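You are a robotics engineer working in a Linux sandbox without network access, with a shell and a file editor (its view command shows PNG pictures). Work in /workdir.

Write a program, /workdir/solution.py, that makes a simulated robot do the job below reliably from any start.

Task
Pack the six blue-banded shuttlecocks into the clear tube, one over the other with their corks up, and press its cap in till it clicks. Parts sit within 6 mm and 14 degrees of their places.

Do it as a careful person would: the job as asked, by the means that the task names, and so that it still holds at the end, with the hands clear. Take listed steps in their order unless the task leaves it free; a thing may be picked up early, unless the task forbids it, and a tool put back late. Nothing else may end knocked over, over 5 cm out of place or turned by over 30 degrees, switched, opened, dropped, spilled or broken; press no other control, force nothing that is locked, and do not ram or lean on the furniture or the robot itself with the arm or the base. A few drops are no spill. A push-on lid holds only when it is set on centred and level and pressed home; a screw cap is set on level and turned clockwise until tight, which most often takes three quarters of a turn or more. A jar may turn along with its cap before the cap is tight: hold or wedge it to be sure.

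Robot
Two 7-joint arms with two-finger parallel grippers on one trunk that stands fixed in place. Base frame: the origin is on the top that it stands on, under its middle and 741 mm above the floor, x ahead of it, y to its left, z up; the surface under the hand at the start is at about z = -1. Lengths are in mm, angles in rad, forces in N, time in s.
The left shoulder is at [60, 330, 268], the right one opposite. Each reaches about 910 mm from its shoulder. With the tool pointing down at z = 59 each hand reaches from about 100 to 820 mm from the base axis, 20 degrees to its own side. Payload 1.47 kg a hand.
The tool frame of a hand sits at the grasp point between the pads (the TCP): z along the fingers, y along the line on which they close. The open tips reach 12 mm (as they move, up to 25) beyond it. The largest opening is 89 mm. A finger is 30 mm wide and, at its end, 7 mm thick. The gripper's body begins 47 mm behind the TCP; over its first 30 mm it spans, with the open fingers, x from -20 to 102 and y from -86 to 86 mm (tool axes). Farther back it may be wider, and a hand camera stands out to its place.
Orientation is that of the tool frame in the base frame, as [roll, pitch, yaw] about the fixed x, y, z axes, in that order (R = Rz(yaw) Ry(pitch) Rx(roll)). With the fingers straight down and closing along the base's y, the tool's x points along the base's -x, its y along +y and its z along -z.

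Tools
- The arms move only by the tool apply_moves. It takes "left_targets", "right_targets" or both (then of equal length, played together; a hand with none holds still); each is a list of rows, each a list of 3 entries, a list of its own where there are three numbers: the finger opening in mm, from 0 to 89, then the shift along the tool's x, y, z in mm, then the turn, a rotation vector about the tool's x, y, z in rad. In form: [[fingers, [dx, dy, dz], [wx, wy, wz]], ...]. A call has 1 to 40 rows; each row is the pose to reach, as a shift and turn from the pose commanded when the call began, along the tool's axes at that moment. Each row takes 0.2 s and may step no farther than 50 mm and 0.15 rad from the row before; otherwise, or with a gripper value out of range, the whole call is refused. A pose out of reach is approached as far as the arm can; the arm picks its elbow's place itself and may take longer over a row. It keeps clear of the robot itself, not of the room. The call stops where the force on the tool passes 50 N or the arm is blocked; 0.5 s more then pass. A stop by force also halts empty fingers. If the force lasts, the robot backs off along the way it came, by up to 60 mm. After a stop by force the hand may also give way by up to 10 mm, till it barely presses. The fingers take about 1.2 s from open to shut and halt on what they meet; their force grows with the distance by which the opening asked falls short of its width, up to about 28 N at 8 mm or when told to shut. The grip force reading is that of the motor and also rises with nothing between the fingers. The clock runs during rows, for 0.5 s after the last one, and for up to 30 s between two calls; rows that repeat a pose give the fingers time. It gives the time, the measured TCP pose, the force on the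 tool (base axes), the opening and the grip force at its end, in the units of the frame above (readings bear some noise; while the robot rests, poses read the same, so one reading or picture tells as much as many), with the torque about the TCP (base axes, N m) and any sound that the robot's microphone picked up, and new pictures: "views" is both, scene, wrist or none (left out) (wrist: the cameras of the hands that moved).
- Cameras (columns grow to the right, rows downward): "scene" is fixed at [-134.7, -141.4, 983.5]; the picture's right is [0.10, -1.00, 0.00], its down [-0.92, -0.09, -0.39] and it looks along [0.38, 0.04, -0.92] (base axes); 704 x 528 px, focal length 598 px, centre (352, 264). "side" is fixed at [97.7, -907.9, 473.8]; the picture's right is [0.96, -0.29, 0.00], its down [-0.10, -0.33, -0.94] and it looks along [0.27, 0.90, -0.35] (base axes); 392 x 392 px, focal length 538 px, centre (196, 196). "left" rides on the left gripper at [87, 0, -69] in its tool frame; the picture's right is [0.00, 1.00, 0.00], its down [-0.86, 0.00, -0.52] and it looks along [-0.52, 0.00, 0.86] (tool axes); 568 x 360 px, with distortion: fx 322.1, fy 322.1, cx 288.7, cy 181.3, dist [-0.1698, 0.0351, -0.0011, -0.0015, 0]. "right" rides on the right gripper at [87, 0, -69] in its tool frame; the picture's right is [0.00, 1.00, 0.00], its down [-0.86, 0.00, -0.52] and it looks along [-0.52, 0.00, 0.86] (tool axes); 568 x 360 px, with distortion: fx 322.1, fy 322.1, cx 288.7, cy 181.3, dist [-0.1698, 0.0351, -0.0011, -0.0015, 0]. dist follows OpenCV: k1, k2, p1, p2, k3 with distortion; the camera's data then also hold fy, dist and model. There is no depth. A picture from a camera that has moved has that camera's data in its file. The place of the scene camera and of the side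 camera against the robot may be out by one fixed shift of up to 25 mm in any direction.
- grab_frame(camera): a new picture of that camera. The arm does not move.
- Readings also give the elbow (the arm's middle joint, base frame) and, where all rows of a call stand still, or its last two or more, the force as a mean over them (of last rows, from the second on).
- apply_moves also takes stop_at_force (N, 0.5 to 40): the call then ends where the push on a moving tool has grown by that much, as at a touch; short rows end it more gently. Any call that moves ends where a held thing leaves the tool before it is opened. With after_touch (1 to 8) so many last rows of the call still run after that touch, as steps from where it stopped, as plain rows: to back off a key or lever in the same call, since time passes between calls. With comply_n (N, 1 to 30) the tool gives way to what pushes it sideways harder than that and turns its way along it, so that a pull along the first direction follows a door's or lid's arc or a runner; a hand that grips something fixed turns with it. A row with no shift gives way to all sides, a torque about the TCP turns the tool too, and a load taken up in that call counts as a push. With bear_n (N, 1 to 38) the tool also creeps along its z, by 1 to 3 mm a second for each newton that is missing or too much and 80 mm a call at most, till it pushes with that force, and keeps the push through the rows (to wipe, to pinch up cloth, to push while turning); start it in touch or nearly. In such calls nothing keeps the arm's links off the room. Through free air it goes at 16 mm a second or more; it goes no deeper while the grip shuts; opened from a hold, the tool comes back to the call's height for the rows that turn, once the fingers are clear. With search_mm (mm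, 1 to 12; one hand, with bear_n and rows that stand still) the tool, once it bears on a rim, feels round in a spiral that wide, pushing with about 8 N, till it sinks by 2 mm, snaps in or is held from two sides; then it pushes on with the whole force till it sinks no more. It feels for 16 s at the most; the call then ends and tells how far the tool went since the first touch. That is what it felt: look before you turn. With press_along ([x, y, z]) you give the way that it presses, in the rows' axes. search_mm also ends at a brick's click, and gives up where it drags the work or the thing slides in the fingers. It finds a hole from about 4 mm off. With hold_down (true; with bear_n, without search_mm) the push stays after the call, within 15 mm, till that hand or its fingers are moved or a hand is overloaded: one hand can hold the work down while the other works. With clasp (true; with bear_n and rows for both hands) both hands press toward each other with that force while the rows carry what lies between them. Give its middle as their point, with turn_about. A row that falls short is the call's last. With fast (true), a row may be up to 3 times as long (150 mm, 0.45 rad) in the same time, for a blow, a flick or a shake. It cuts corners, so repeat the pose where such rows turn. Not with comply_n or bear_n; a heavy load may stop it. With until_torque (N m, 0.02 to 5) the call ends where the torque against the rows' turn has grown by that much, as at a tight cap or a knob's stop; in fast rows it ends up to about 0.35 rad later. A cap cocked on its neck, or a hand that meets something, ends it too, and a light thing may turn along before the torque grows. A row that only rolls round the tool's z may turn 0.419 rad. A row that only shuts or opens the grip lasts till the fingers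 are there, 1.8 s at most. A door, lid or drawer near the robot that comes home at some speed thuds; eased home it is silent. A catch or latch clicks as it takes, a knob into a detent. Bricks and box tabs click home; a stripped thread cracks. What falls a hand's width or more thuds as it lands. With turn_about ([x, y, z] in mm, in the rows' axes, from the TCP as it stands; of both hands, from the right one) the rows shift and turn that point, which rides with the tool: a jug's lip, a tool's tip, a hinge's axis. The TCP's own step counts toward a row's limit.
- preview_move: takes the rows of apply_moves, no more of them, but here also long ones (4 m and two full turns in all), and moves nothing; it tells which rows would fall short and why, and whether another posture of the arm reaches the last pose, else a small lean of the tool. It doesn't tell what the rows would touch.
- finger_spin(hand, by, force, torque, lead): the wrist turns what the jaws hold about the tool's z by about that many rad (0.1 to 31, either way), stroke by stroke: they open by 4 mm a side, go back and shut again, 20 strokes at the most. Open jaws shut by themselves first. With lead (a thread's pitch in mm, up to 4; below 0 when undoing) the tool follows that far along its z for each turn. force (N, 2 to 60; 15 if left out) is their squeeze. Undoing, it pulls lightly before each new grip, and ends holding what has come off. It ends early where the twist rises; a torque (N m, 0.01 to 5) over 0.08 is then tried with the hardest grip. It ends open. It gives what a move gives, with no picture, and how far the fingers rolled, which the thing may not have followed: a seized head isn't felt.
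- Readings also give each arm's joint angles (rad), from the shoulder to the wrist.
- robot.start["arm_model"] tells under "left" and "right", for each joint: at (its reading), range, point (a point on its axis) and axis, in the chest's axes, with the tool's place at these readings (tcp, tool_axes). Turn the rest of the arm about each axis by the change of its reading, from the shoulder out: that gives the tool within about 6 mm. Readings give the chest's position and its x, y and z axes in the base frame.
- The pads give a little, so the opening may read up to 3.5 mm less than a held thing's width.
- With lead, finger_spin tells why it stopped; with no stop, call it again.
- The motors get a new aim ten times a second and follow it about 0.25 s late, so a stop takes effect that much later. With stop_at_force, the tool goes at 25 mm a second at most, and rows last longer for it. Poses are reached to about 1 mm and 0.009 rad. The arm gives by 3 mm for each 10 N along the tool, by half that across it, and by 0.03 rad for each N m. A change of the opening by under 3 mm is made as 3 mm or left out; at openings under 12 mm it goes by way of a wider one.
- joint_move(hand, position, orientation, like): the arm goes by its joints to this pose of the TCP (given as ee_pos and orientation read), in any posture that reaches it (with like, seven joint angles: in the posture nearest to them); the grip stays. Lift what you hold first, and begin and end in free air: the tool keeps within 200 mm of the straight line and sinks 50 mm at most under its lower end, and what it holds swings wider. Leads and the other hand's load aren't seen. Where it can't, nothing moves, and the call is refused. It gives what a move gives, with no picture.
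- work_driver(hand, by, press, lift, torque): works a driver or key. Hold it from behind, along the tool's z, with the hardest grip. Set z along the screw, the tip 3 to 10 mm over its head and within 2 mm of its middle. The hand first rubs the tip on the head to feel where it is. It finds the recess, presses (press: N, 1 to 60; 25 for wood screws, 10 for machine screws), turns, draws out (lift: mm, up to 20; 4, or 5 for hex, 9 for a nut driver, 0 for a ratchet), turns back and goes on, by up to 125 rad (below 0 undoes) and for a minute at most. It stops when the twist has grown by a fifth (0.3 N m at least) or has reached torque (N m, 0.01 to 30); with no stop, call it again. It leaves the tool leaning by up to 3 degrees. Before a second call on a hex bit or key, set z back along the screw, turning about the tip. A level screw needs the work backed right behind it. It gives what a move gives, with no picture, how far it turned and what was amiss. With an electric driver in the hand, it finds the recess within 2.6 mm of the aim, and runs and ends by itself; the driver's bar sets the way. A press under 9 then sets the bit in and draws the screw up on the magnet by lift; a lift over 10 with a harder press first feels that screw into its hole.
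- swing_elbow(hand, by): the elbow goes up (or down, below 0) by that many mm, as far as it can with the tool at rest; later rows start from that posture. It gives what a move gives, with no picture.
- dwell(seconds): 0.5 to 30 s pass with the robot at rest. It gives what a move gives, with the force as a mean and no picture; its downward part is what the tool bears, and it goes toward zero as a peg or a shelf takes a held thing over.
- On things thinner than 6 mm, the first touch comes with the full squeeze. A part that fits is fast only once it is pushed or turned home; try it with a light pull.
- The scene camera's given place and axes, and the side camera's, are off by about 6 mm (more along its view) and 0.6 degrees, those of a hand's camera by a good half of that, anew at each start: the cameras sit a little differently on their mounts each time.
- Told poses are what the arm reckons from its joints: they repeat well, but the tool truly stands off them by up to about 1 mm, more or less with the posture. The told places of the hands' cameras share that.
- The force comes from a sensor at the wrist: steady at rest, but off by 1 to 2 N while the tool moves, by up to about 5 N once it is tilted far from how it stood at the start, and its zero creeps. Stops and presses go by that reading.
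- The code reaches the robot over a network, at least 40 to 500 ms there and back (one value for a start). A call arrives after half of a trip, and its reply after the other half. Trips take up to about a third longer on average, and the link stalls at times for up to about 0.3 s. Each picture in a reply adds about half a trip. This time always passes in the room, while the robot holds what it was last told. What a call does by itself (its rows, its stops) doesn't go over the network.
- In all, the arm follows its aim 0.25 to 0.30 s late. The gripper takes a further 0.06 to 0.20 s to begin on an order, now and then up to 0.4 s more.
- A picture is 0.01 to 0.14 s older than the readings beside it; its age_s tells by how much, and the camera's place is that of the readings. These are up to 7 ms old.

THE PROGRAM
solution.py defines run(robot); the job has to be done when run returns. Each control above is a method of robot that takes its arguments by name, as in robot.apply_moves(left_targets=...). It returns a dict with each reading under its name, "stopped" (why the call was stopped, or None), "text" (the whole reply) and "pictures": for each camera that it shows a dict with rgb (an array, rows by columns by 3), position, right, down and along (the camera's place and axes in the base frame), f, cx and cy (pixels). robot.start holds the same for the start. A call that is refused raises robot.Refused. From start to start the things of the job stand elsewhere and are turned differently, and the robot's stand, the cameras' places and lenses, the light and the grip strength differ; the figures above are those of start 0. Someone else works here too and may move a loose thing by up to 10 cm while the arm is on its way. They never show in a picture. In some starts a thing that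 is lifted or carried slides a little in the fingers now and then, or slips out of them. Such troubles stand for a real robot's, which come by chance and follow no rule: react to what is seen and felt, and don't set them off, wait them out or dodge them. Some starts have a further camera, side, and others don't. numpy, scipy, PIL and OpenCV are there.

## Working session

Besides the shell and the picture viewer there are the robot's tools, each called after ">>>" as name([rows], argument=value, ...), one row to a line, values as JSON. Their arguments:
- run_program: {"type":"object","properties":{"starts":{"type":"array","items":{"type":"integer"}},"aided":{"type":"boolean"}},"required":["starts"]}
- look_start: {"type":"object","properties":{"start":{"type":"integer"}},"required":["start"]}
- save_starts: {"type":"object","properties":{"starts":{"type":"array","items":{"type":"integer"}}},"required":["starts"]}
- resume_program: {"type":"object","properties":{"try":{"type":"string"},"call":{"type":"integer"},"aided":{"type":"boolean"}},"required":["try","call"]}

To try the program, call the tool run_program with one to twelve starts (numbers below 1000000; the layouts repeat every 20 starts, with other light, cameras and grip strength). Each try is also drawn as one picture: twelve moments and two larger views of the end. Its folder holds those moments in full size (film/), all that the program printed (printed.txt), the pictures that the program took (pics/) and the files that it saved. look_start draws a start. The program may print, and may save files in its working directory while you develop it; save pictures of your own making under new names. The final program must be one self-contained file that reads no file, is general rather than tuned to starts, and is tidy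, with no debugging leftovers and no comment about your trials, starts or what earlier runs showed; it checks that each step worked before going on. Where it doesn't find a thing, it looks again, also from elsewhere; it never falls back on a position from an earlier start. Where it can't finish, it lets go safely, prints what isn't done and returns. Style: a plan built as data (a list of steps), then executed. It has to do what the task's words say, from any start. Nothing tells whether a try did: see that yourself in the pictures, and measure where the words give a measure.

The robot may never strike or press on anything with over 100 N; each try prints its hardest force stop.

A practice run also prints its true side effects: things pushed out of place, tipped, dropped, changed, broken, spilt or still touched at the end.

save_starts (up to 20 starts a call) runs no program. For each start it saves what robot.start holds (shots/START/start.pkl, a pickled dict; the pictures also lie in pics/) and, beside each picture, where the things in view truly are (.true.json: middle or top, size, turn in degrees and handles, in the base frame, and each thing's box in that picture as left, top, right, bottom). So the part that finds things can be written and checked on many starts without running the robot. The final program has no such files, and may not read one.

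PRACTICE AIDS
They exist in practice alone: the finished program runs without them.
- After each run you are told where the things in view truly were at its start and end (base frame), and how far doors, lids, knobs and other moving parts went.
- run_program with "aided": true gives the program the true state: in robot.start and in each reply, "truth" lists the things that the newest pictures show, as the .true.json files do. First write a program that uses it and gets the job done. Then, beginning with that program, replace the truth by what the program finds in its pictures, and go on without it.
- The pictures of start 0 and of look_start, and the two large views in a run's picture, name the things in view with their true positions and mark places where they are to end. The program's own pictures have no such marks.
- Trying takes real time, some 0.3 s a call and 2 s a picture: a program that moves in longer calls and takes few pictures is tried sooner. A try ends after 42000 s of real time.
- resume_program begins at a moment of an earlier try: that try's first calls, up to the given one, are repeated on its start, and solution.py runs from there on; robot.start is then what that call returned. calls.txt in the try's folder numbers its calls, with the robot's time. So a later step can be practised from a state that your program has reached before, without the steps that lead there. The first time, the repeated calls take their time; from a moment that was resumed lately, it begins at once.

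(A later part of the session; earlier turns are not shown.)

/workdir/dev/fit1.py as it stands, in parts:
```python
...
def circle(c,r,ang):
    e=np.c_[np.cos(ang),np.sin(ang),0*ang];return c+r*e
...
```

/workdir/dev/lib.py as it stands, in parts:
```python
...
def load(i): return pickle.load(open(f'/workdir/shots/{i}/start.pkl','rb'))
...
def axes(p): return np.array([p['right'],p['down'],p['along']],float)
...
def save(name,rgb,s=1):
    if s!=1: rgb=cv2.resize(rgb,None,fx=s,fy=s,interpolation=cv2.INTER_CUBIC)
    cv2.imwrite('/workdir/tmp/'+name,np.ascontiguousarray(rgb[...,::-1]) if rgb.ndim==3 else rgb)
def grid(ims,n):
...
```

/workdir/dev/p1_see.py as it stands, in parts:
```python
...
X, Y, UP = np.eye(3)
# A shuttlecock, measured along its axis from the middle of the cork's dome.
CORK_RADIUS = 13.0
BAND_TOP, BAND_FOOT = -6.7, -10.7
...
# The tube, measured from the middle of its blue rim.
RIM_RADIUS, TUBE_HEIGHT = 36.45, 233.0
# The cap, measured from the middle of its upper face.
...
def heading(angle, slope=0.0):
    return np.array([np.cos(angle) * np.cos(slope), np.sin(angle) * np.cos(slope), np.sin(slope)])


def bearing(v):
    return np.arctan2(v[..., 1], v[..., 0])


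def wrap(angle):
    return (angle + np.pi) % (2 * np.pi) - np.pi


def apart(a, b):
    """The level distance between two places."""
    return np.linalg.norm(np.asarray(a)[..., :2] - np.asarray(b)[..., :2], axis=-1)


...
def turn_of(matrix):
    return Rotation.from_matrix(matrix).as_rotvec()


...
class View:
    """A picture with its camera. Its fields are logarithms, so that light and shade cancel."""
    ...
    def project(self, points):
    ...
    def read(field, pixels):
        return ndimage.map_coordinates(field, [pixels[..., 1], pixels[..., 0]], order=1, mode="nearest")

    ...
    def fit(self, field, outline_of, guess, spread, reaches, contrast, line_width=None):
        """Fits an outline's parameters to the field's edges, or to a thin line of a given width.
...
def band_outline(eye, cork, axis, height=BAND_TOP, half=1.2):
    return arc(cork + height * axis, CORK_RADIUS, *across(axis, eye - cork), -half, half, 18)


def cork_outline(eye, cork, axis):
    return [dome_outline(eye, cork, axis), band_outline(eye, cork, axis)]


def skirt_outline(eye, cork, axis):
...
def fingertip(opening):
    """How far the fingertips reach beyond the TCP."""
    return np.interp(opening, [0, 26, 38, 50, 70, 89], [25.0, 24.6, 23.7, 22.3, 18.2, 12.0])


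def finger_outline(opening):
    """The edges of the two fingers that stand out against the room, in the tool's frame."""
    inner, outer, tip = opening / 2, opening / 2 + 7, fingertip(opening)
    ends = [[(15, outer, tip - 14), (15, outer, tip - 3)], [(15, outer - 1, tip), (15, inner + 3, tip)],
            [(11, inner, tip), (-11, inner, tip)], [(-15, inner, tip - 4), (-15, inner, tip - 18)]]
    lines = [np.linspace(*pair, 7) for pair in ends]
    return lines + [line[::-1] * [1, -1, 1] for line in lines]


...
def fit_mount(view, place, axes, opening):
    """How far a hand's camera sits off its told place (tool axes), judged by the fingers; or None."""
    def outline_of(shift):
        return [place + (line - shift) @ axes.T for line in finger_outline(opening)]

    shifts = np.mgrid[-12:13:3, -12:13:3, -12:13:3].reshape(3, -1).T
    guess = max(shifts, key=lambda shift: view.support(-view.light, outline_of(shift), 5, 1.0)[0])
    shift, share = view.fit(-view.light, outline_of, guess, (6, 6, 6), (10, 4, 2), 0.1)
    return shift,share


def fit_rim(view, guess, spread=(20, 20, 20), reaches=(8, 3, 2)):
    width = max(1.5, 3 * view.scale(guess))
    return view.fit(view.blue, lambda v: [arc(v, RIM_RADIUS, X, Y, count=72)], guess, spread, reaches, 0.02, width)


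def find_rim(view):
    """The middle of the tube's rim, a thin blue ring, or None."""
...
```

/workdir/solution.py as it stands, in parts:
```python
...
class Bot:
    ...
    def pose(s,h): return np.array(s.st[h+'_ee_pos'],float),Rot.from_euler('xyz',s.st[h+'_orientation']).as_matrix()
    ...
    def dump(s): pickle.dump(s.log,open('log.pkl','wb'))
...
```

View /workdir/tmp/a.png

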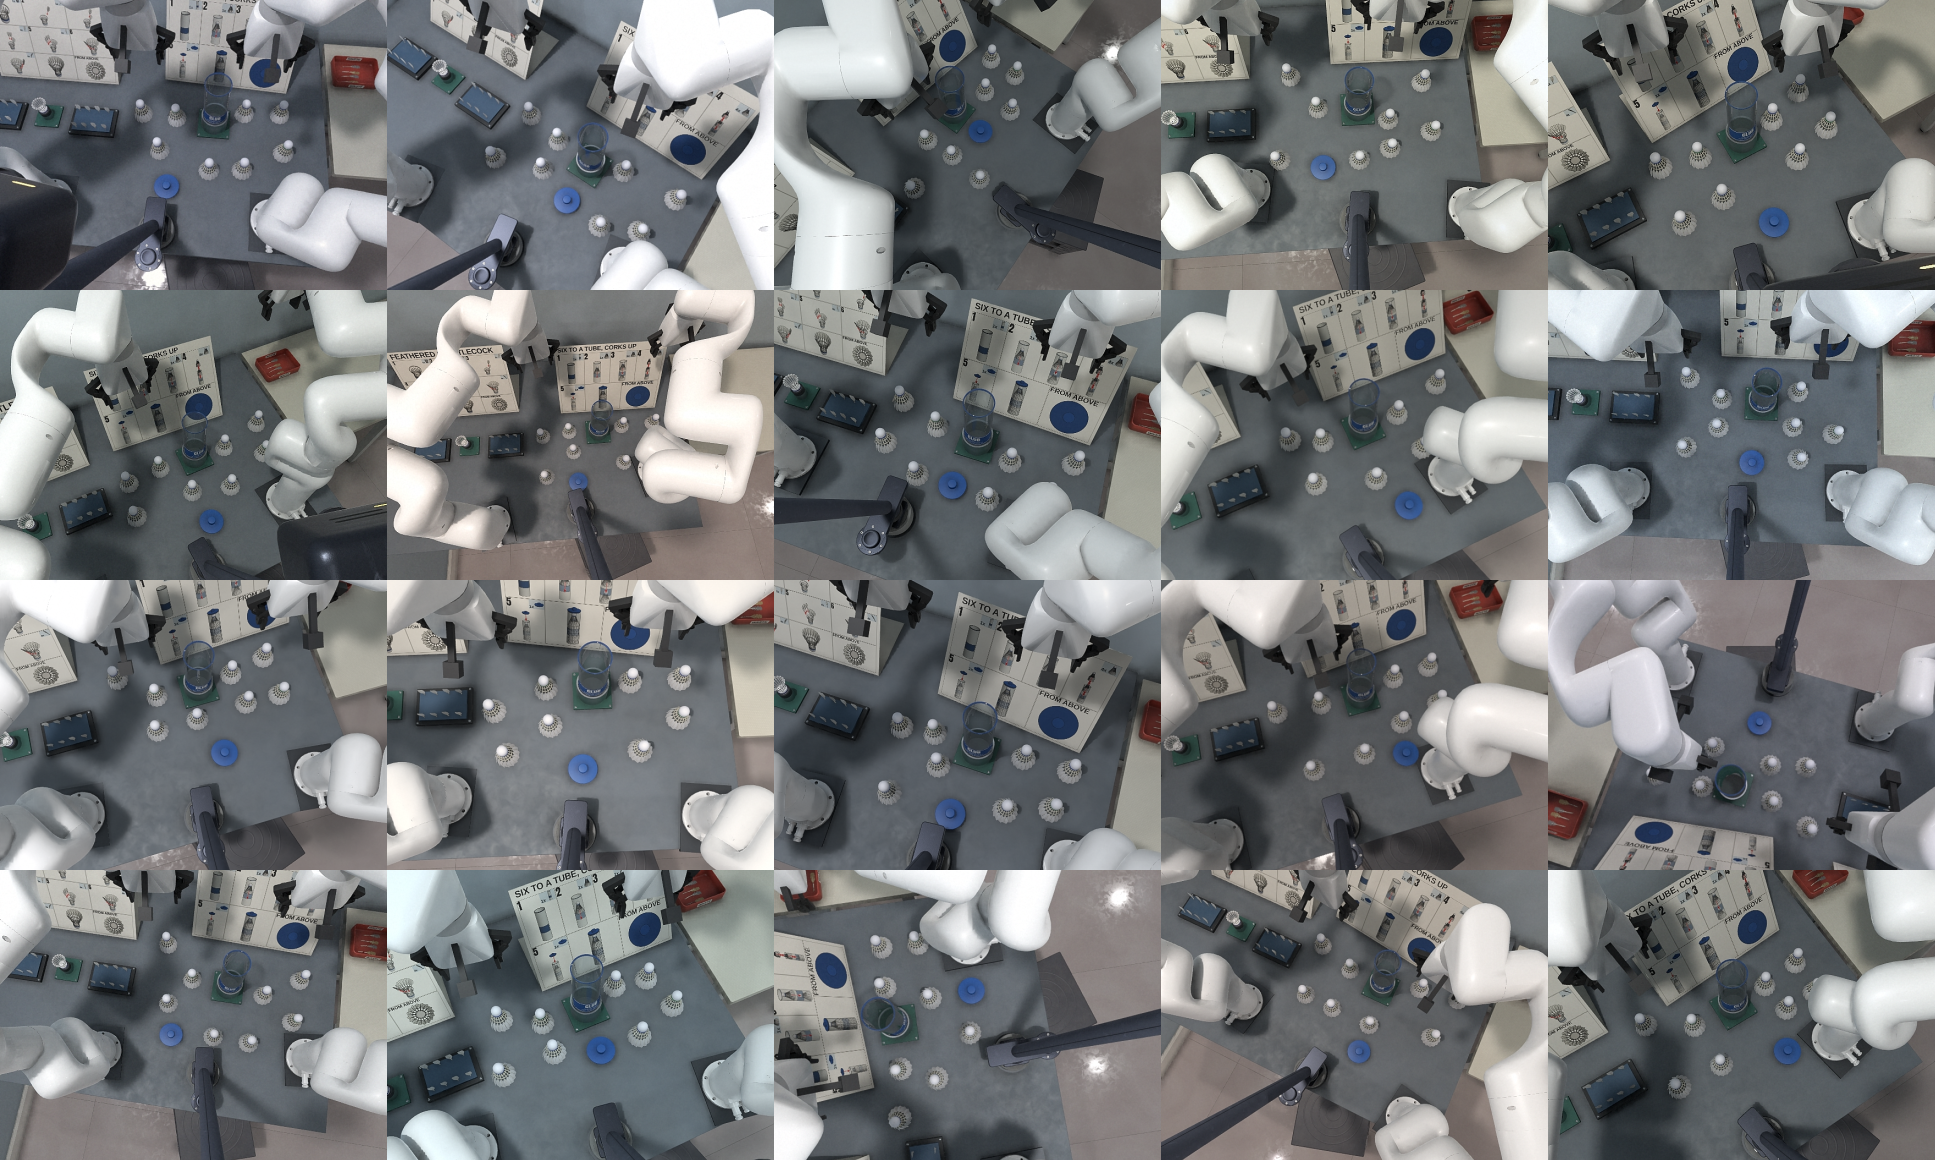

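```bash
cd /workdir/dev && python - <<'E'
s=open('p1_see.py').read()
s=s.replace('36.45, 233.0','35.65, 233.0')
s=s.replace('''    ends = [[(15, outer, tip - 14), (15, outer, tip - 3)], [(15, outer - 1, tip), (15, inner + 3, tip)],
            [(11, inner, tip), (-11, inner, tip)], [(-15, inner, tip - 4), (-15, inner, tip - 18)]]''','''    ends = [[(14, outer, tip - 14), (14, outer, tip - 3)], [(14, outer - 1, tip), (14, inner + 3, tip)],
            [(10, inner, tip), (-12, inner, tip)], [(-16, inner, tip - 4), (-16, inner, tip - 18)]]''')
open('p1_see.py','w').write(s)
E
cat > t5.py <<'E'
from p1_see import *
import p1_see as M
import lib,time,pickle,copy
np.set_printoptions(precision=2,suppress=True,linewidth=200)
def tool(d,h): return np.array(d[h+'_ee_pos']),Rotation.from_euler('xyz',d[h+'_orientation']).as_matrix(),d[h+'_gripper_width']
def draw(p,v,outl,box=(200,60,390,330),s=3):
    im=cv2.resize(p['rgb'][box[1]:box[3],box[0]:box[2]],None,fx=s,fy=s,interpolation=cv2.INTER_CUBIC)
    for l in outl:
        for q in v.project(l): cv2.circle(im,tuple(np.round((q-box[:2]+.5)*s-.5).astype(int).tolist()),1,(255,0,0),-1)
    return im
if __name__=='__main__':
  L=pickle.load(open('../runs/005_start0/log.pkl','rb'));h='right';m=None;ims=[]
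  for tag,d in L:
    if not tag: continue
    p=d['pictures'][h];t,R,w=tool(d,h)
    if tag=='hover':
        mm,sh=fit_mount(View(p),t,R,w);print('mount',mm,sh)
        if m is None:m=mm
    v=View(p,R@m)
    if tag in('hover','low','shut','lift','over'):
        g=np.r_[t[:2],71] if tag in('hover','low') else t+15*R[:,2]
        c,sh=v.fit(v.light,lambda c:cork_outline(v.eye,c,UP),g,[10,10,10],(10,4,2),.05)
        print(tag,c,R.T@(c-t),round(sh,2))
        if len(ims)<10: ims.append(draw(p,v,cork_outline(v.eye,c,UP)+skirt_outline(v.eye,c,UP)+[band_outline(v.eye,c,UP,BAND_FOOT)]))
    if tag in('over','in','out'):
        r,sh=fit_rim(v,np.array([361,-138,231.]));print('   rim',tag,r,round(sh,2))
  lib.save('a.png',lib.grid([ims[i] for i in(0,1,3,4,5,7,8,9)],4),.85)
E
python t5.py
```

```text
mount [-1.62 -3.01  3.53] 1.0
hover [251.87  28.8   71.01] [-3.3  -1.27 63.89] 1.0
low [262.72  28.48  57.27] [-13.98  -1.35  28.81] 0.74
shut [248.29  29.43  75.2 ] [ 0.49 -0.47 11.  ] 0.45
lift [251.37  29.02 331.08] [-2.31 -0.25 14.72] 0.57
over [ 367.15 -145.39  315.79] [-9.74  0.17 24.17] 0.83
   rim over [ 361.16 -138.29  235.88] 0.81
   rim in [ 361.08 -137.78  234.46] 0.69
   rim out [ 361.24 -138.35  234.45] 0.83
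mount [-1.79 -2.94  3.36] 0.9583333333333334
hover [ 199.28 -134.03   71.05] [-3.05  1.25 64.15] 1.0
low [ 199.56 -134.37   69.82] [-3.04  1.06 16.68] 0.81
shut [ 198.52 -135.26   69.88] [-3.28 -0.21 16.62] 0.67
lift [ 203.05 -142.24  318.71] [-11.88   0.22  26.79] 0.81
over [ 361.41 -138.29  327.29] [-0.32 -0.36 12.61] 0.57
   rim over [ 361.76 -138.01  235.23] 0.74
   rim in [ 360.78 -137.86  234.26] 0.69
   rim out [ 361.24 -138.25  234.25] 0.81
mount [-1.29 -3.03  2.81] 1.0
hover [376.57 100.98  71.33] [-5.43 -1.54 63.65] 1.0
low [388.43 100.77  57.25] [-17.15  -1.41  28.39] 0.67
shut [386.29 102.36  59.39] [-14.9    0.17  26.35] 0.71
lift [390.13 102.73 313.07] [-19.29   1.01  31.83] 0.83
over [ 373.15 -151.56  308.75] [-18.67  -0.32  31.01] 0.79
   rim over [ 361.59 -138.66  234.23] 0.78
   rim in [ 362.05 -139.59  235.04] 0.71
   rim out [ 360.91 -138.41  233.97] 0.81
mount [-1.15 -3.05  2.61] 0.7083333333333334
hover [ 415.58 -352.18   70.34] [-4.82  2.39 63.93] 1.0
low [ 426.49 -351.84   56.82] [-14.88   2.4   28.08] 0.69
shut [ 424.24 -354.26   59.64] [-12.66   0.05  25.2 ] 0.71
lift [ 423.19 -353.02  319.85] [-11.46   0.53  24.07] 0.76
over [ 371.16 -150.07  309.1 ] [-16.07  -0.23  29.57] 0.81
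   rim over [ 361.28 -138.61  234.08] 0.71
   rim in [ 363.3  -142.69  234.57] 0.68
   rim out [ 361.31 -138.08  234.58] 0.79
mount [-0.92 -3.11  2.97] 0.9166666666666666
hover [ 406.17 -233.96   72.47] [-1.16 -0.93 63.73] 1.0
low [ 405.63 -233.22   70.1 ] [-2.09 -0.37 17.01] 0.93
shut [ 404.79 -233.26   69.87] [-2.6   0.27 17.23] 0.79
lift [ 403.62 -232.75  329.2 ] [-2.35 -0.35 16.8 ] 0.67
over [ 359.16 -136.94  327.72] [ 1.6  -0.35 12.68] 0.62
   rim over [ 361.18 -138.14  235.38] 0.78
   rim in [ 360.65 -137.51  234.56] 0.68
   rim out [ 361.03 -137.91  234.69] 0.79
mount [-2.15 -2.85  3.53] 1.0
hover [ 209.47 -236.74   71.39] [-0.38  2.53 64.12] 1.0
low [ 209.77 -237.52   69.76] [-1.78  2.55 16.14] 0.71
shut [ 207.11 -237.28   70.04] [-1.54 -0.15 16.86] 0.62
lift [ 206.37 -246.27  316.63] [-11.21   0.29  28.79] 0.79
over [ 359.62 -137.2   327.08] [ 1.04 -0.45 13.42] 0.62
   rim over [ 360.74 -138.32  235.44] 0.81
   rim in [ 360.49 -137.63  233.63] 0.68
   rim out [ 361.14 -138.18  234.48] 0.81
```

View /workdir/tmp/a.png

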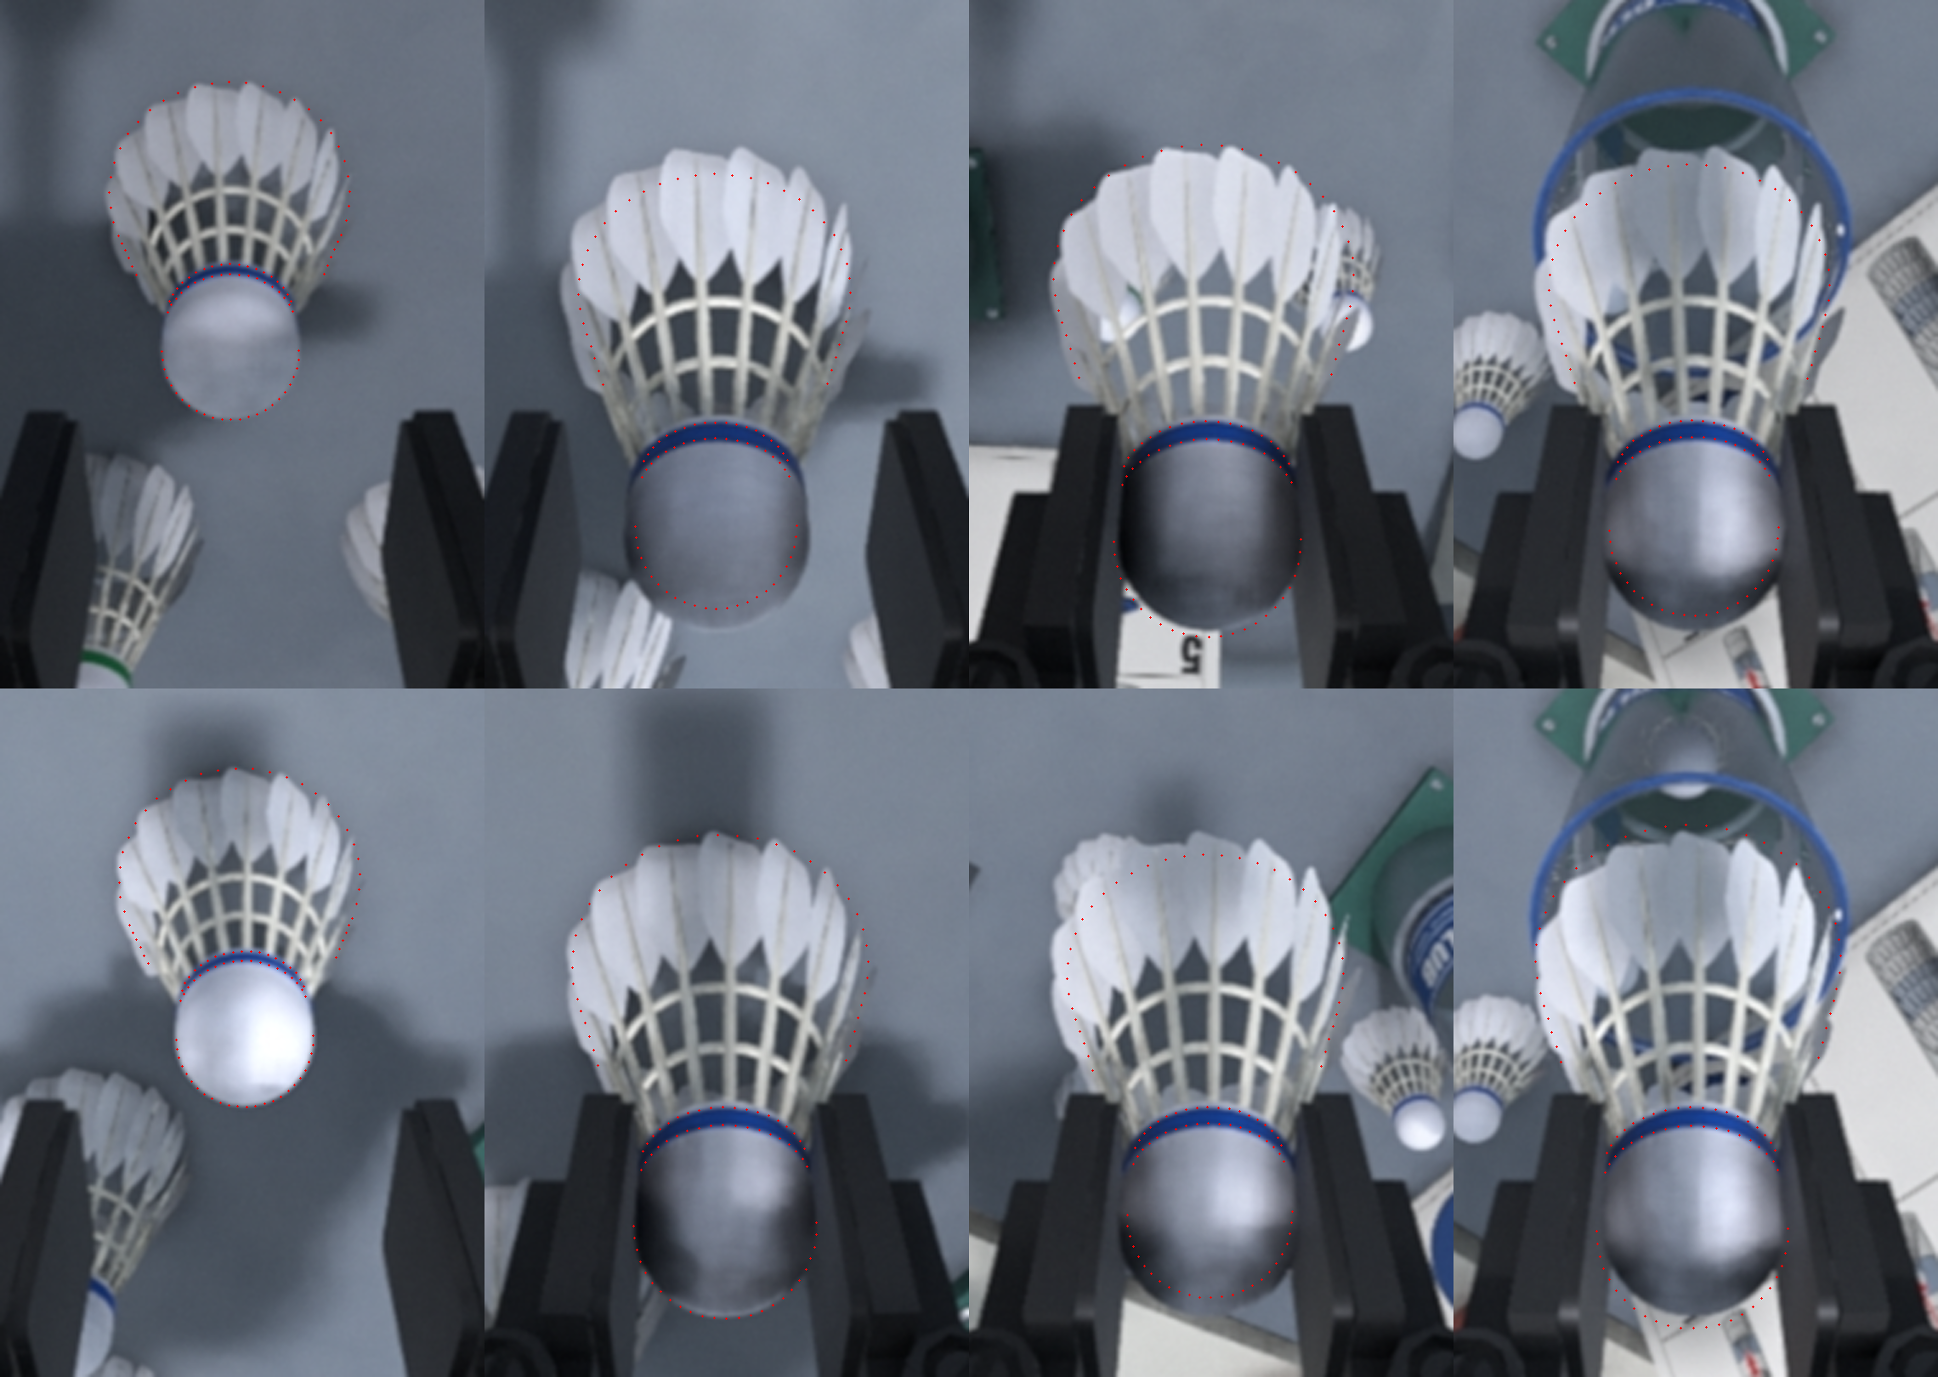

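```bash
cd /workdir/dev && cat > p2_move.py <<'E'


# ---------------------------------------------------------------- moving

class Setback(Exception):
    """A step went wrong; it may be tried again after a new look."""


def pose_of(place, facing, tilt=0.0):
    """A pose: the TCP's place, the bearing of the camera's side, and the fingers' lean toward that side."""
    return np.r_[place, facing, tilt]


def axes_of(pose):
    level, lean = heading(pose[3]), pose[4]
    x, z = np.cos(lean) * level + np.sin(lean) * UP, np.sin(lean) * level - np.cos(lean) * UP
    return np.column_stack([x, heading(pose[3] - np.pi / 2), z])


def pose_with(point, place, facing, tilt=0.0):
    """The pose that brings a point of the tool's frame to a place."""
    return pose_of(place - axes_of(pose_of(place, facing, tilt)) @ point, facing, tilt)


def raised(pose, by):
    return pose_of(pose[:3] + by * UP, *pose[3:])


def at_height(pose, height):
    return raised(pose, height - pose[2])


class Hand:
    def __init__(self, robot, side):
        self.robot, self.side = robot, side
        model = robot.start["arm_model"][side]
        self.shoulder = np.add(model["point"][1], robot.start["chest position"])
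        self.outward = np.sign(self.shoulder[1])
        self.mount = None
        roll = robot.start[f"{side}_joint angles"][6] * np.sign(model["axis"][6][2])
        self.note(robot.start, self.reach_bearing(robot.start[f"{side}_ee_pos"]) + roll)
        self.opening = min(self.width, 89.0)

    def note(self, reply, facing):
        self.place = np.array(reply[f"{self.side}_ee_pos"], float)
        self.axes = Rotation.from_euler("xyz", reply[f"{self.side}_orientation"]).as_matrix()
        self.width = float(reply[f"{self.side}_gripper_width"])
        self.joints = reply[f"{self.side}_joint angles"]
        facing += wrap(bearing(self.axes[:, 1]) + np.pi / 2 - facing)
        self.pose = pose_of(self.place, facing, np.arcsin(self.axes[2, 0]))

    def reach_bearing(self, place):
        return bearing(place[:3] - self.shoulder)

    def unwound(self, pose):
        """The same pose, with its facing counted from the middle of the wrist's range."""
        middle = self.reach_bearing(pose)
        return pose_of(pose[:3], middle + wrap(pose[3] - middle), pose[4])

    def way(self, poses, step, swing):
        """Poses a row apart through the given ones, on arcs round the shoulder, with a rest at each."""
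        way = [self.pose]
        for goal in poses:
            ends = np.array([[apart(p, self.shoulder), self.reach_bearing(p), *p[2:]] for p in (way[-1], goal)])
            change = (ends[1] - ends[0]) * [1, ends[:, 0].max(), 1, 1, 1]
            count = int(max(np.linalg.norm(change[:3]) / step, np.linalg.norm(change[3:]) / swing)) + 1
            way += [np.r_[(self.shoulder + radius * heading(angle))[:2], rest]
                    for radius, angle, *rest in np.linspace(*ends, count + 1)[1:]] + [goal]
        return way[1:]

    def targets(self, way):
        rows = [[self.opening, ((pose[:3] - self.place) @ self.axes).tolist(),
                 turn_of(self.axes.T @ axes_of(pose)).tolist()] for pose in way]
        return {f"{self.side}_targets": rows}

    def reaches(self, *poses):
        return "would fall short" not in self.robot.preview_move(**self.targets(self.way(poses, 120, 0.6)))["text"]

    def move(self, *poses, step=40.0, **options):
        """Goes through the poses and returns the last reply. Only a stop that was asked for is no setback."""
        way = self.way(poses, step, 0.14)
        for first in range(0, len(way), 40):
            part = way[first:first + 40]
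            reply = self.robot.apply_moves(**self.targets(part), **options)
            self.note(reply, part[len(part) // 2][3])
            if reply["stopped"] and "as was asked" in reply["stopped"]:
                break
            if reply["stopped"] or "out of reach" in reply["text"]:
                raise Setback(reply["stopped"] or "a pose is out of reach")
        return reply

    def grip(self, opening):
        self.opening = opening
        return self.move(self.pose)

    def look(self):
        picture = self.robot.grab_frame(camera=self.side)["pictures"][self.side]
        if self.mount is None:
            self.mount = fit_mount(View(picture), self.place, self.axes, self.width)
        if self.mount is None:
            raise Setback(f"the {self.side} camera does not show the fingers")
        return View(picture, self.axes @ self.mount)
E
python - <<'E'
s=open('p1_see.py').read()
s=s.replace("    return shift,share\n","    return shift if share > 0.65 else None\n")
s=s.replace("CORK_RADIUS = 13.0","CORK_RADIUS = 12.8")
open('p1_see.py','w').write(s)
E
cat > logger.py <<'E'


# ---- development only
import pickle, sys, traceback
np.set_printoptions(precision=1, suppress=True, linewidth=200)
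class Logged:
    def __init__(s, robot):
        s.r = robot; s.start = robot.start; s.Refused = robot.Refused; s.st = dict(robot.start); s.log = []; s.n = 0; s.hook = None
        s.log.append(('start', dict(s.st)))
    def who(s):
        names = [f.name for f in traceback.extract_stack()[:-2] if f.filename == __file__ and f.name not in ('move', 'look', 'run', 'call')]
        return '/'.join(names[-2:])
    def __getattr__(s, name):
        def call(**k):
            s.n += 1
            r = s.hook(name, k) if s.hook else None
            if r is None: r = getattr(s.r, name)(**k)
            if name == 'preview_move':
                if 'would fall short' in r['text']: print('   #', s.n, 'preview', r['text'][:300].replace('\n', ' | '))
                return r
            s.st.update(r)
            if r.get('pictures'):
                s.log.append((s.who(), dict(s.st))); print('   #', s.n, 'pic', len(s.log) - 1, s.who(), list(r['pictures']))
            if name != 'grab_frame':
                h = k.get('hand') or ('left' if 'left_targets' in k else 'right'); d = s.st
                R = Rotation.from_euler('xyz', d[h + '_orientation']).as_matrix()
                extra = [l[:170] for l in r['text'].split('\n') if not l.startswith(('left_', 'right_', 'chest', 'time')) and 'allow a turn' not in l]
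                print('   #', s.n, d['time'], s.who(), h[0], d[h + '_ee_pos'], 'f%.2f t%.2f' % (wrap(bearing(R[:, 1]) + np.pi / 2), np.arcsin(R[2, 0])), 'F', d[h + '_contact_force'], 'w', d[h + '_gripper_width'], 'q', np.array(d[h + '_joint angles']), extra or '')
            return r
        return call
_run = run
def run(robot):
    L = Logged(robot)
    if 'install' in globals(): install(L)
    try: _run(L)
    except Exception: traceback.print_exc(file=sys.stdout)
    pickle.dump(L.log, open('log.pkl', 'wb'))
E
cat > e6.py <<'E'

def run(robot):
    L,H=Hand(robot,'left'),Hand(robot,'right')
    print(L.pose,H.pose,L.shoulder)
    L.opening=H.opening=45.
    L.move(pose_of([330,200,400],-.3,.3));L.look()
    L.move(pose_of([350,490,400],.5))
    H.move(pose_of([330,-380,400],-.2,.3));H.look()
    H.move(pose_of([330,-50,400],.2,.3));rim=find_rim(H.look());print(rim,H.mount,L.mount)
    f=H.reach_bearing(rim)
    H.move(pose_of(rim+60*UP,f));rim,sh=fit_rim(H.look(),rim);print('rim',rim.round(2),sh)
    def touch(xy,z,f,name,force=2):
        p=pose_of(np.r_[xy,z],f);H.move(at_height(H.pose,max(H.pose[2],140)),at_height(p,max(H.pose[2],140)),raised(p,6));H.move(raised(p,-6),step=.4,stop_at_force=force);print(name,'tip',H.place[2]-fingertip(H.width),H.width)
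        H.move(raised(p,10))
    H.grip(0.)
    touch((rim+35.6*heading(f))[:2],rim[2]+26,f,'rim')
    S=np.array([199.3,-134,72]);H.move(at_height(H.pose,300))
    touch([260,-60],24,f,'table')
    touch(S[:2],110,f,'cork',1)
    touch([131.4,-9.6],49,f,'knob')
    H.grip(45.)
    touch([131.4,-9.6],34,f,'disc')
    for z in(60,90,140): H.move(at_height(H.pose,z));H.look()
    touch([260,-60],22,f,'table45')
    S=np.array([251.9,28.8,72.5]);H.move(at_height(H.pose,150))
    for fa,t,d in((2.0,0,64),(2.0,0,35),(2.0,0,16),(2.0,-.4,40),(2.0,-.8,40),(2.0,.3,50),(3.2,0,64),(3.2,0,30),(3.2,-.4,40)):
        p=pose_with(np.array([0,0,d]),S,fa,t);print(H.reaches(p));H.move(p,p);H.look()
    print(robot.preview_move(**H.targets(H.way([at_height(H.pose,350)],120,.6)))['text'])
    H.move(at_height(H.pose,350));H.move(pose_of([300,-200,350],.5))
    for r,a in((170,.6),(140,.6),(110,.6),(110,1.3),(110,-.3),(95,.6)):
        for t in(0,-.25,-.45):
            p=pose_with(np.array([0,0,15]),np.r_[(H.shoulder+r*heading(a))[:2],72],a,t)
            hv=pose_of(p[:3]-50*axes_of(p)[:,2],a,t)
            print(r,a,t,H.reaches(at_height(hv,345),hv,p))
E
cat p1_see.py p2_move.py e6.py logger.py > ../solution.py; python -c "
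import lib;d=lib.load(0);print(d.keys());print(d['arm_model']['left']['axis'])"
```

```text
dict_keys(['stopped', 'text', 'time', 'left_ee_pos', 'left_orientation', 'left_contact_force', 'left_ft_torque', 'left_gripper_width', 'left_grasp_force', 'left_joint angles', 'left_elbow', 'right_ee_pos', 'right_orientation', 'right_contact_force', 'right_ft_torque', 'right_gripper_width', 'right_grasp_force', 'right_joint angles', 'right_elbow', 'chest position', 'chest axes', 'pictures', 'arm_model'])
[[0.0, 0.0, -1.0], [0.6517, 0.7584, 0.0], [0.2252, -0.1935, -0.9549], [0.7217, 0.6916, 0.03], [-0.6921, 0.7217, 0.0109], [0.7218, 0.6921, 0.0003], [0.0004, -0.0009, 1.0]]
```

>>> run_program(starts=[0], aided=true)

```text
start 0: the program ran to its end; ended at 85 s after 51 calls; force stops 0; side effects: none; picture: runs/009_start0/film.png
truly, at the start (base frame, mm): 
truly, at the end (base frame, mm): 

   # 30 64.4  r [130.8, -9.8, 89.3] f0.57 t0.01 F [0.1, 0.0, 0.2] w 44.8 q [ 0.5 -0.4  0.9  2.7  0.5  0.7  0.4] 
   # 31 pic 6  ['right']
   # 32 65.7  r [131.1, -9.9, 140.3] f0.57 t0.01 F [0.2, 0.0, 0.1] w 44.8 q [ 0.5 -0.5  0.8  2.7  0.5  0.9  0.4] 
   # 33 pic 7  ['right']
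   # 34 68.5 touch r [260.0, -60.1, 28.7] f0.57 t0.00 F [0.1, 0.1, 0.0] w 44.8 q [ 0.2  0.   0.7  2.7 -0.   0.4  0.4] 
   # 35 72.6 touch r [260.0, -60.4, 22.9] f0.57 t0.00 F [0.0, -0.3, 0.7] w 44.8 q [ 0.2  0.   0.7  2.7 -0.1  0.4  0.4] ["stopped in row 17 (right hand): the force on the tool changed by as much as was asked; the commanded pose now lies on the row's line, as far along as the tool got"]
table45 tip -0.006666666666667709 44.8
   # 36 73.6 touch r [259.9, -59.6, 31.5] f0.57 t-0.01 F [0.2, 0.0, 0.0] w 44.8 q [0.2 0.  0.7 2.7 0.  0.4 0.4] 
   # 37 75.0  r [259.7, -60.3, 150.8] f0.58 t-0.00 F [0.1, 0.0, 0.1] w 44.8 q [ 0.3 -0.4  0.6  2.6  0.3  0.9  0.1] 
True
   # 39 78.4  r [252.1, 28.7, 136.3] f2.00 t-0.00 F [0.4, -0.1, 0.2] w 44.8 q [ 0.5 -0.1  0.6  2.4  0.1  0.8 -1. ] 
   # 40 pic 8  ['right']
True
   # 42 79.9  r [252.0, 29.2, 107.6] f2.00 t0.00 F [0.0, 0.0, 0.1] w 44.8 q [ 0.5 -0.   0.6  2.4  0.   0.7 -0.9] 
   # 43 pic 9  ['right']
True
   # 45 81.4  r [251.4, 28.7, 88.3] f2.00 t0.00 F [0.2, 0.1, 0.1] w 44.8 q [ 0.5  0.   0.6  2.5 -0.   0.7 -0.9] 
   # 46 pic 10  ['right']
True
   # 48 83.3  r [245.9, 42.8, 109.3] f2.01 t-0.40 F [0.3, 0.1, -0.1] w 44.8 q [ 0.7  0.2  0.6  2.1 -0.4  1.2 -0.5] 
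   # 49 pic 11  ['right']
   # 50 preview right hand would fall short: row 1, 2 (row 1: the arm would meet the other arm; short by 3.0 mm and 0.07 rad; no clear posture reaches the last pose from here; it does with the tool turned by [-0.07, 0.157, -0.192] rad about the base axes)
False
   # 51 84.7  r [241.2, 52.3, 101.9] f2.00 t-0.73 F [0.4, 0.6, 0.1] w 44.8 q [ 0.9  0.5  0.6  1.8 -0.6  1.6 -0.3] ['right hand out of reach, approached as far as the arm can: row 3 (row 3: the arm would meet the other arm; short by 3.0 mm and 0.07 rad)']
Traceback (most recent call last):
  File "solution.py", line 447, in run
    try: _run(L)
         ~~~~^^^
  File "solution.py", line 405, in run
    p=pose_with(np.array([0,0,d]),S,fa,t);print(H.reaches(p));H.move(p,p);H.look()
                                                              ~~~~~~^^^^^
  File "solution.py", line 365, in move
    raise Setback(reply["stopped"] or "a pose is out of reach")
<run_path>.Setback: a pose is out of reach
```

```bash
cd /workdir && head -42 runs/009_start0/printed.txt | cut -c1-200; cd dev; python -c "
import pickle,lib
L=pickle.load(open('../runs/009_start0/log.pkl','rb'))
g=lambda i:list(L[i][1]['pictures'].values())[0]['rgb']
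lib.save('a.png',lib.grid([g(i) for i in (1,2,3,4,5,6,7,9,11)],3))"
```

```text
[316.9  46.  390.1  -3.1   0. ] [ 318.5 -227.7  395.4    3.1   -0. ] [ 60.2 330.  268. ]
   # 1 5.0  l [329.9, 200.6, 400.1] f-0.30 t0.30 F [0.1, 0.0, 0.2] w 45.2 q [ 0.  -0.9  0.3  2.3  0.2  1.4 -0.1] 
   # 2 pic 1  ['left']
   # 3 7.9  l [351.3, 489.4, 400.6] f0.50 t-0.00 F [0.0, 0.1, 0.0] w 45.2 q [-0.4 -0.5 -0.1  2.  -0.   1.6  0. ] 
   # 4 13.5  r [330.3, -380.0, 400.4] f-0.20 t0.30 F [0.3, 0.2, 0.3] w 45.2 q [-0.1 -0.9 -0.   2.3 -0.   1.4  0.1] 
   # 5 pic 2  ['right']
   # 6 16.9  r [329.2, -49.3, 400.7] f0.20 t0.30 F [0.0, 0.1, 0.3] w 45.2 q [ 0.1 -0.6  0.5  2.1  0.2  1.3  0.4] 
   # 7 pic 3  ['right']
[ 359.9 -136.   236.6] [-1.1 -3.2  3.1] [ 1.7  2.9 -3.1]
   # 8 18.7  r [360.4, -136.5, 295.6] f0.58 t0.00 F [0.1, 0.0, 0.1] w 45.2 q [ 0.2 -0.4  0.3  2.2  0.1  1.3 -0.1] 
   # 9 pic 4  ['right']
rim [ 361.  -137.6  235. ] 1.0
   # 10 20.3 grip r [360.4, -136.3, 295.9] f0.58 t0.00 F [0.0, 0.0, 0.1] w 0.0 q [ 0.2 -0.4  0.3  2.2  0.1  1.3 -0.1] 
   # 11 22.1 touch r [390.7, -118.1, 266.9] f0.57 t0.00 F [0.0, 0.1, 0.2] w 0.0 q [ 0.2 -0.3  0.3  2.2  0.1  1.2 -0.1] 
   # 12 27.1 touch r [390.8, -117.8, 259.8] f0.57 t0.00 F [0.0, -0.1, 0.7] w 0.0 q [ 0.2 -0.3  0.3  2.2  0.1  1.2 -0.1] ["stopped in row 22 (right hand): the force on the tool changed by as much as wa
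rim tip 234.8 0.0
   # 13 28.1 touch r [390.9, -118.1, 271.2] f0.57 t-0.00 F [0.0, -0.1, -0.2] w 0.0 q [ 0.2 -0.3  0.3  2.2  0.1  1.2 -0.1] 
   # 14 29.1  r [390.9, -118.4, 299.7] f0.57 t-0.00 F [0.0, -0.1, -0.1] w 0.0 q [ 0.2 -0.3  0.3  2.1  0.1  1.3 -0.1] 
   # 15 32.7 touch r [260.3, -60.9, 29.3] f0.58 t0.00 F [0.0, -0.2, 0.1] w 0.0 q [ 0.2  0.   0.7  2.7 -0.   0.4  0.4] 
   # 16 36.5 touch r [261.0, -61.0, 23.8] f0.58 t0.00 F [-0.1, 0.2, 0.7] w 0.0 q [ 0.2  0.   0.7  2.7 -0.1  0.4  0.4] ["stopped in row 16 (right hand): the force on the tool changed by as much as was 
table tip -1.1999999999999993 0.0
   # 17 37.5 touch r [259.5, -60.0, 33.9] f0.58 t0.01 F [0.2, 0.0, 0.1] w 0.0 q [ 0.2 -0.   0.7  2.7  0.   0.4  0.3] 
   # 18 40.1 touch r [199.9, -134.0, 116.0] f0.57 t-0.01 F [0.0, 0.2, -0.1] w 0.0 q [ 0.5 -0.8  0.5  2.9  0.4  0.9  0. ] 
   # 19 45.3 touch r [199.8, -134.1, 108.3] f0.57 t-0.00 F [-0.2, 0.0, 0.6] w 0.0 q [ 0.5 -0.7  0.5  3.   0.5  0.9  0. ] ["stopped in row 24 (right hand): the force on the tool changed by as much as w
cork tip 83.3 0.0
   # 20 46.3 touch r [198.6, -133.9, 119.8] f0.57 t0.01 F [0.2, 0.0, 0.0] w 0.0 q [ 0.5 -0.8  0.5  3.   0.4  0.9  0. ] 
   # 21 49.1 touch r [131.3, -9.4, 55.0] f0.58 t-0.01 F [0.2, 0.0, 0.1] w 0.0 q [ 0.4 -0.2  1.1  2.7  0.3  0.5  0.5] 
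   # 22 52.4 touch r [131.7, -10.0, 50.6] f0.57 t-0.00 F [0.0, -0.2, 0.4] w 0.0 q [ 0.4 -0.2  1.1  2.7  0.3  0.5  0.5] ["stopped in row 14 (right hand): the force on the tool changed by as much as was
knob tip 25.6 0.0
   # 23 53.4 touch r [130.7, -9.5, 59.0] f0.57 t0.01 F [0.0, 0.2, 0.2] w 0.0 q [ 0.4 -0.2  1.   2.7  0.4  0.5  0.5] 
   # 24 55.2 grip r [130.7, -9.5, 58.9] f0.57 t0.01 F [-0.1, 0.1, 0.1] w 44.8 q [ 0.4 -0.2  1.   2.7  0.4  0.5  0.5] 
   # 25 57.8 touch r [132.1, -9.4, 40.1] f0.58 t-0.01 F [0.1, 0.1, 0.1] w 44.8 q [ 0.3 -0.1  1.1  2.7  0.2  0.5  0.6] 
   # 26 61.3 touch r [131.7, -9.7, 35.0] f0.58 t-0.01 F [0.3, 0.0, 0.6] w 44.8 q [ 0.3 -0.1  1.1  2.8  0.2  0.4  0.7] ["stopped in row 15 (right hand): the force on the tool changed by as much as was 
disc tip 12.093333333333334 44.8
   # 27 62.3 touch r [131.5, -10.0, 43.9] f0.57 t0.01 F [0.2, 0.0, 0.3] w 44.8 q [ 0.3 -0.1  1.1  2.8  0.3  0.5  0.6] 
   # 28 63.3  r [131.6, -9.9, 60.1] f0.57 t0.01 F [0.2, -0.1, 0.2] w 44.8 q [ 0.4 -0.2  1.   2.7  0.4  0.5  0.5] 
   # 29 pic 5  ['right']
   # 30 64.4  r [130.8, -9.8, 89.3] f0.57 t0.01 F [0.1, 0.0, 0.2] w 44.8 q [ 0.5 -0.4  0.9  2.7  0.5  0.7  0.4] 
   # 31 pic 6  ['right']
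   # 32 65.7  r [131.1, -9.9, 140.3] f0.57 t0.01 F [0.2, 0.0, 0.1] w 44.8 q [ 0.5 -0.5  0.8  2.7  0.5  0.9  0.4] 
   # 33 pic 7  ['right']
   # 34 68.5 touch r [260.0, -60.1, 28.7] f0.57 t0.00 F [0.1, 0.1, 0.0] w 44.8 q [ 0.2  0.   0.7  2.7 -0.   0.4  0.4] 
```

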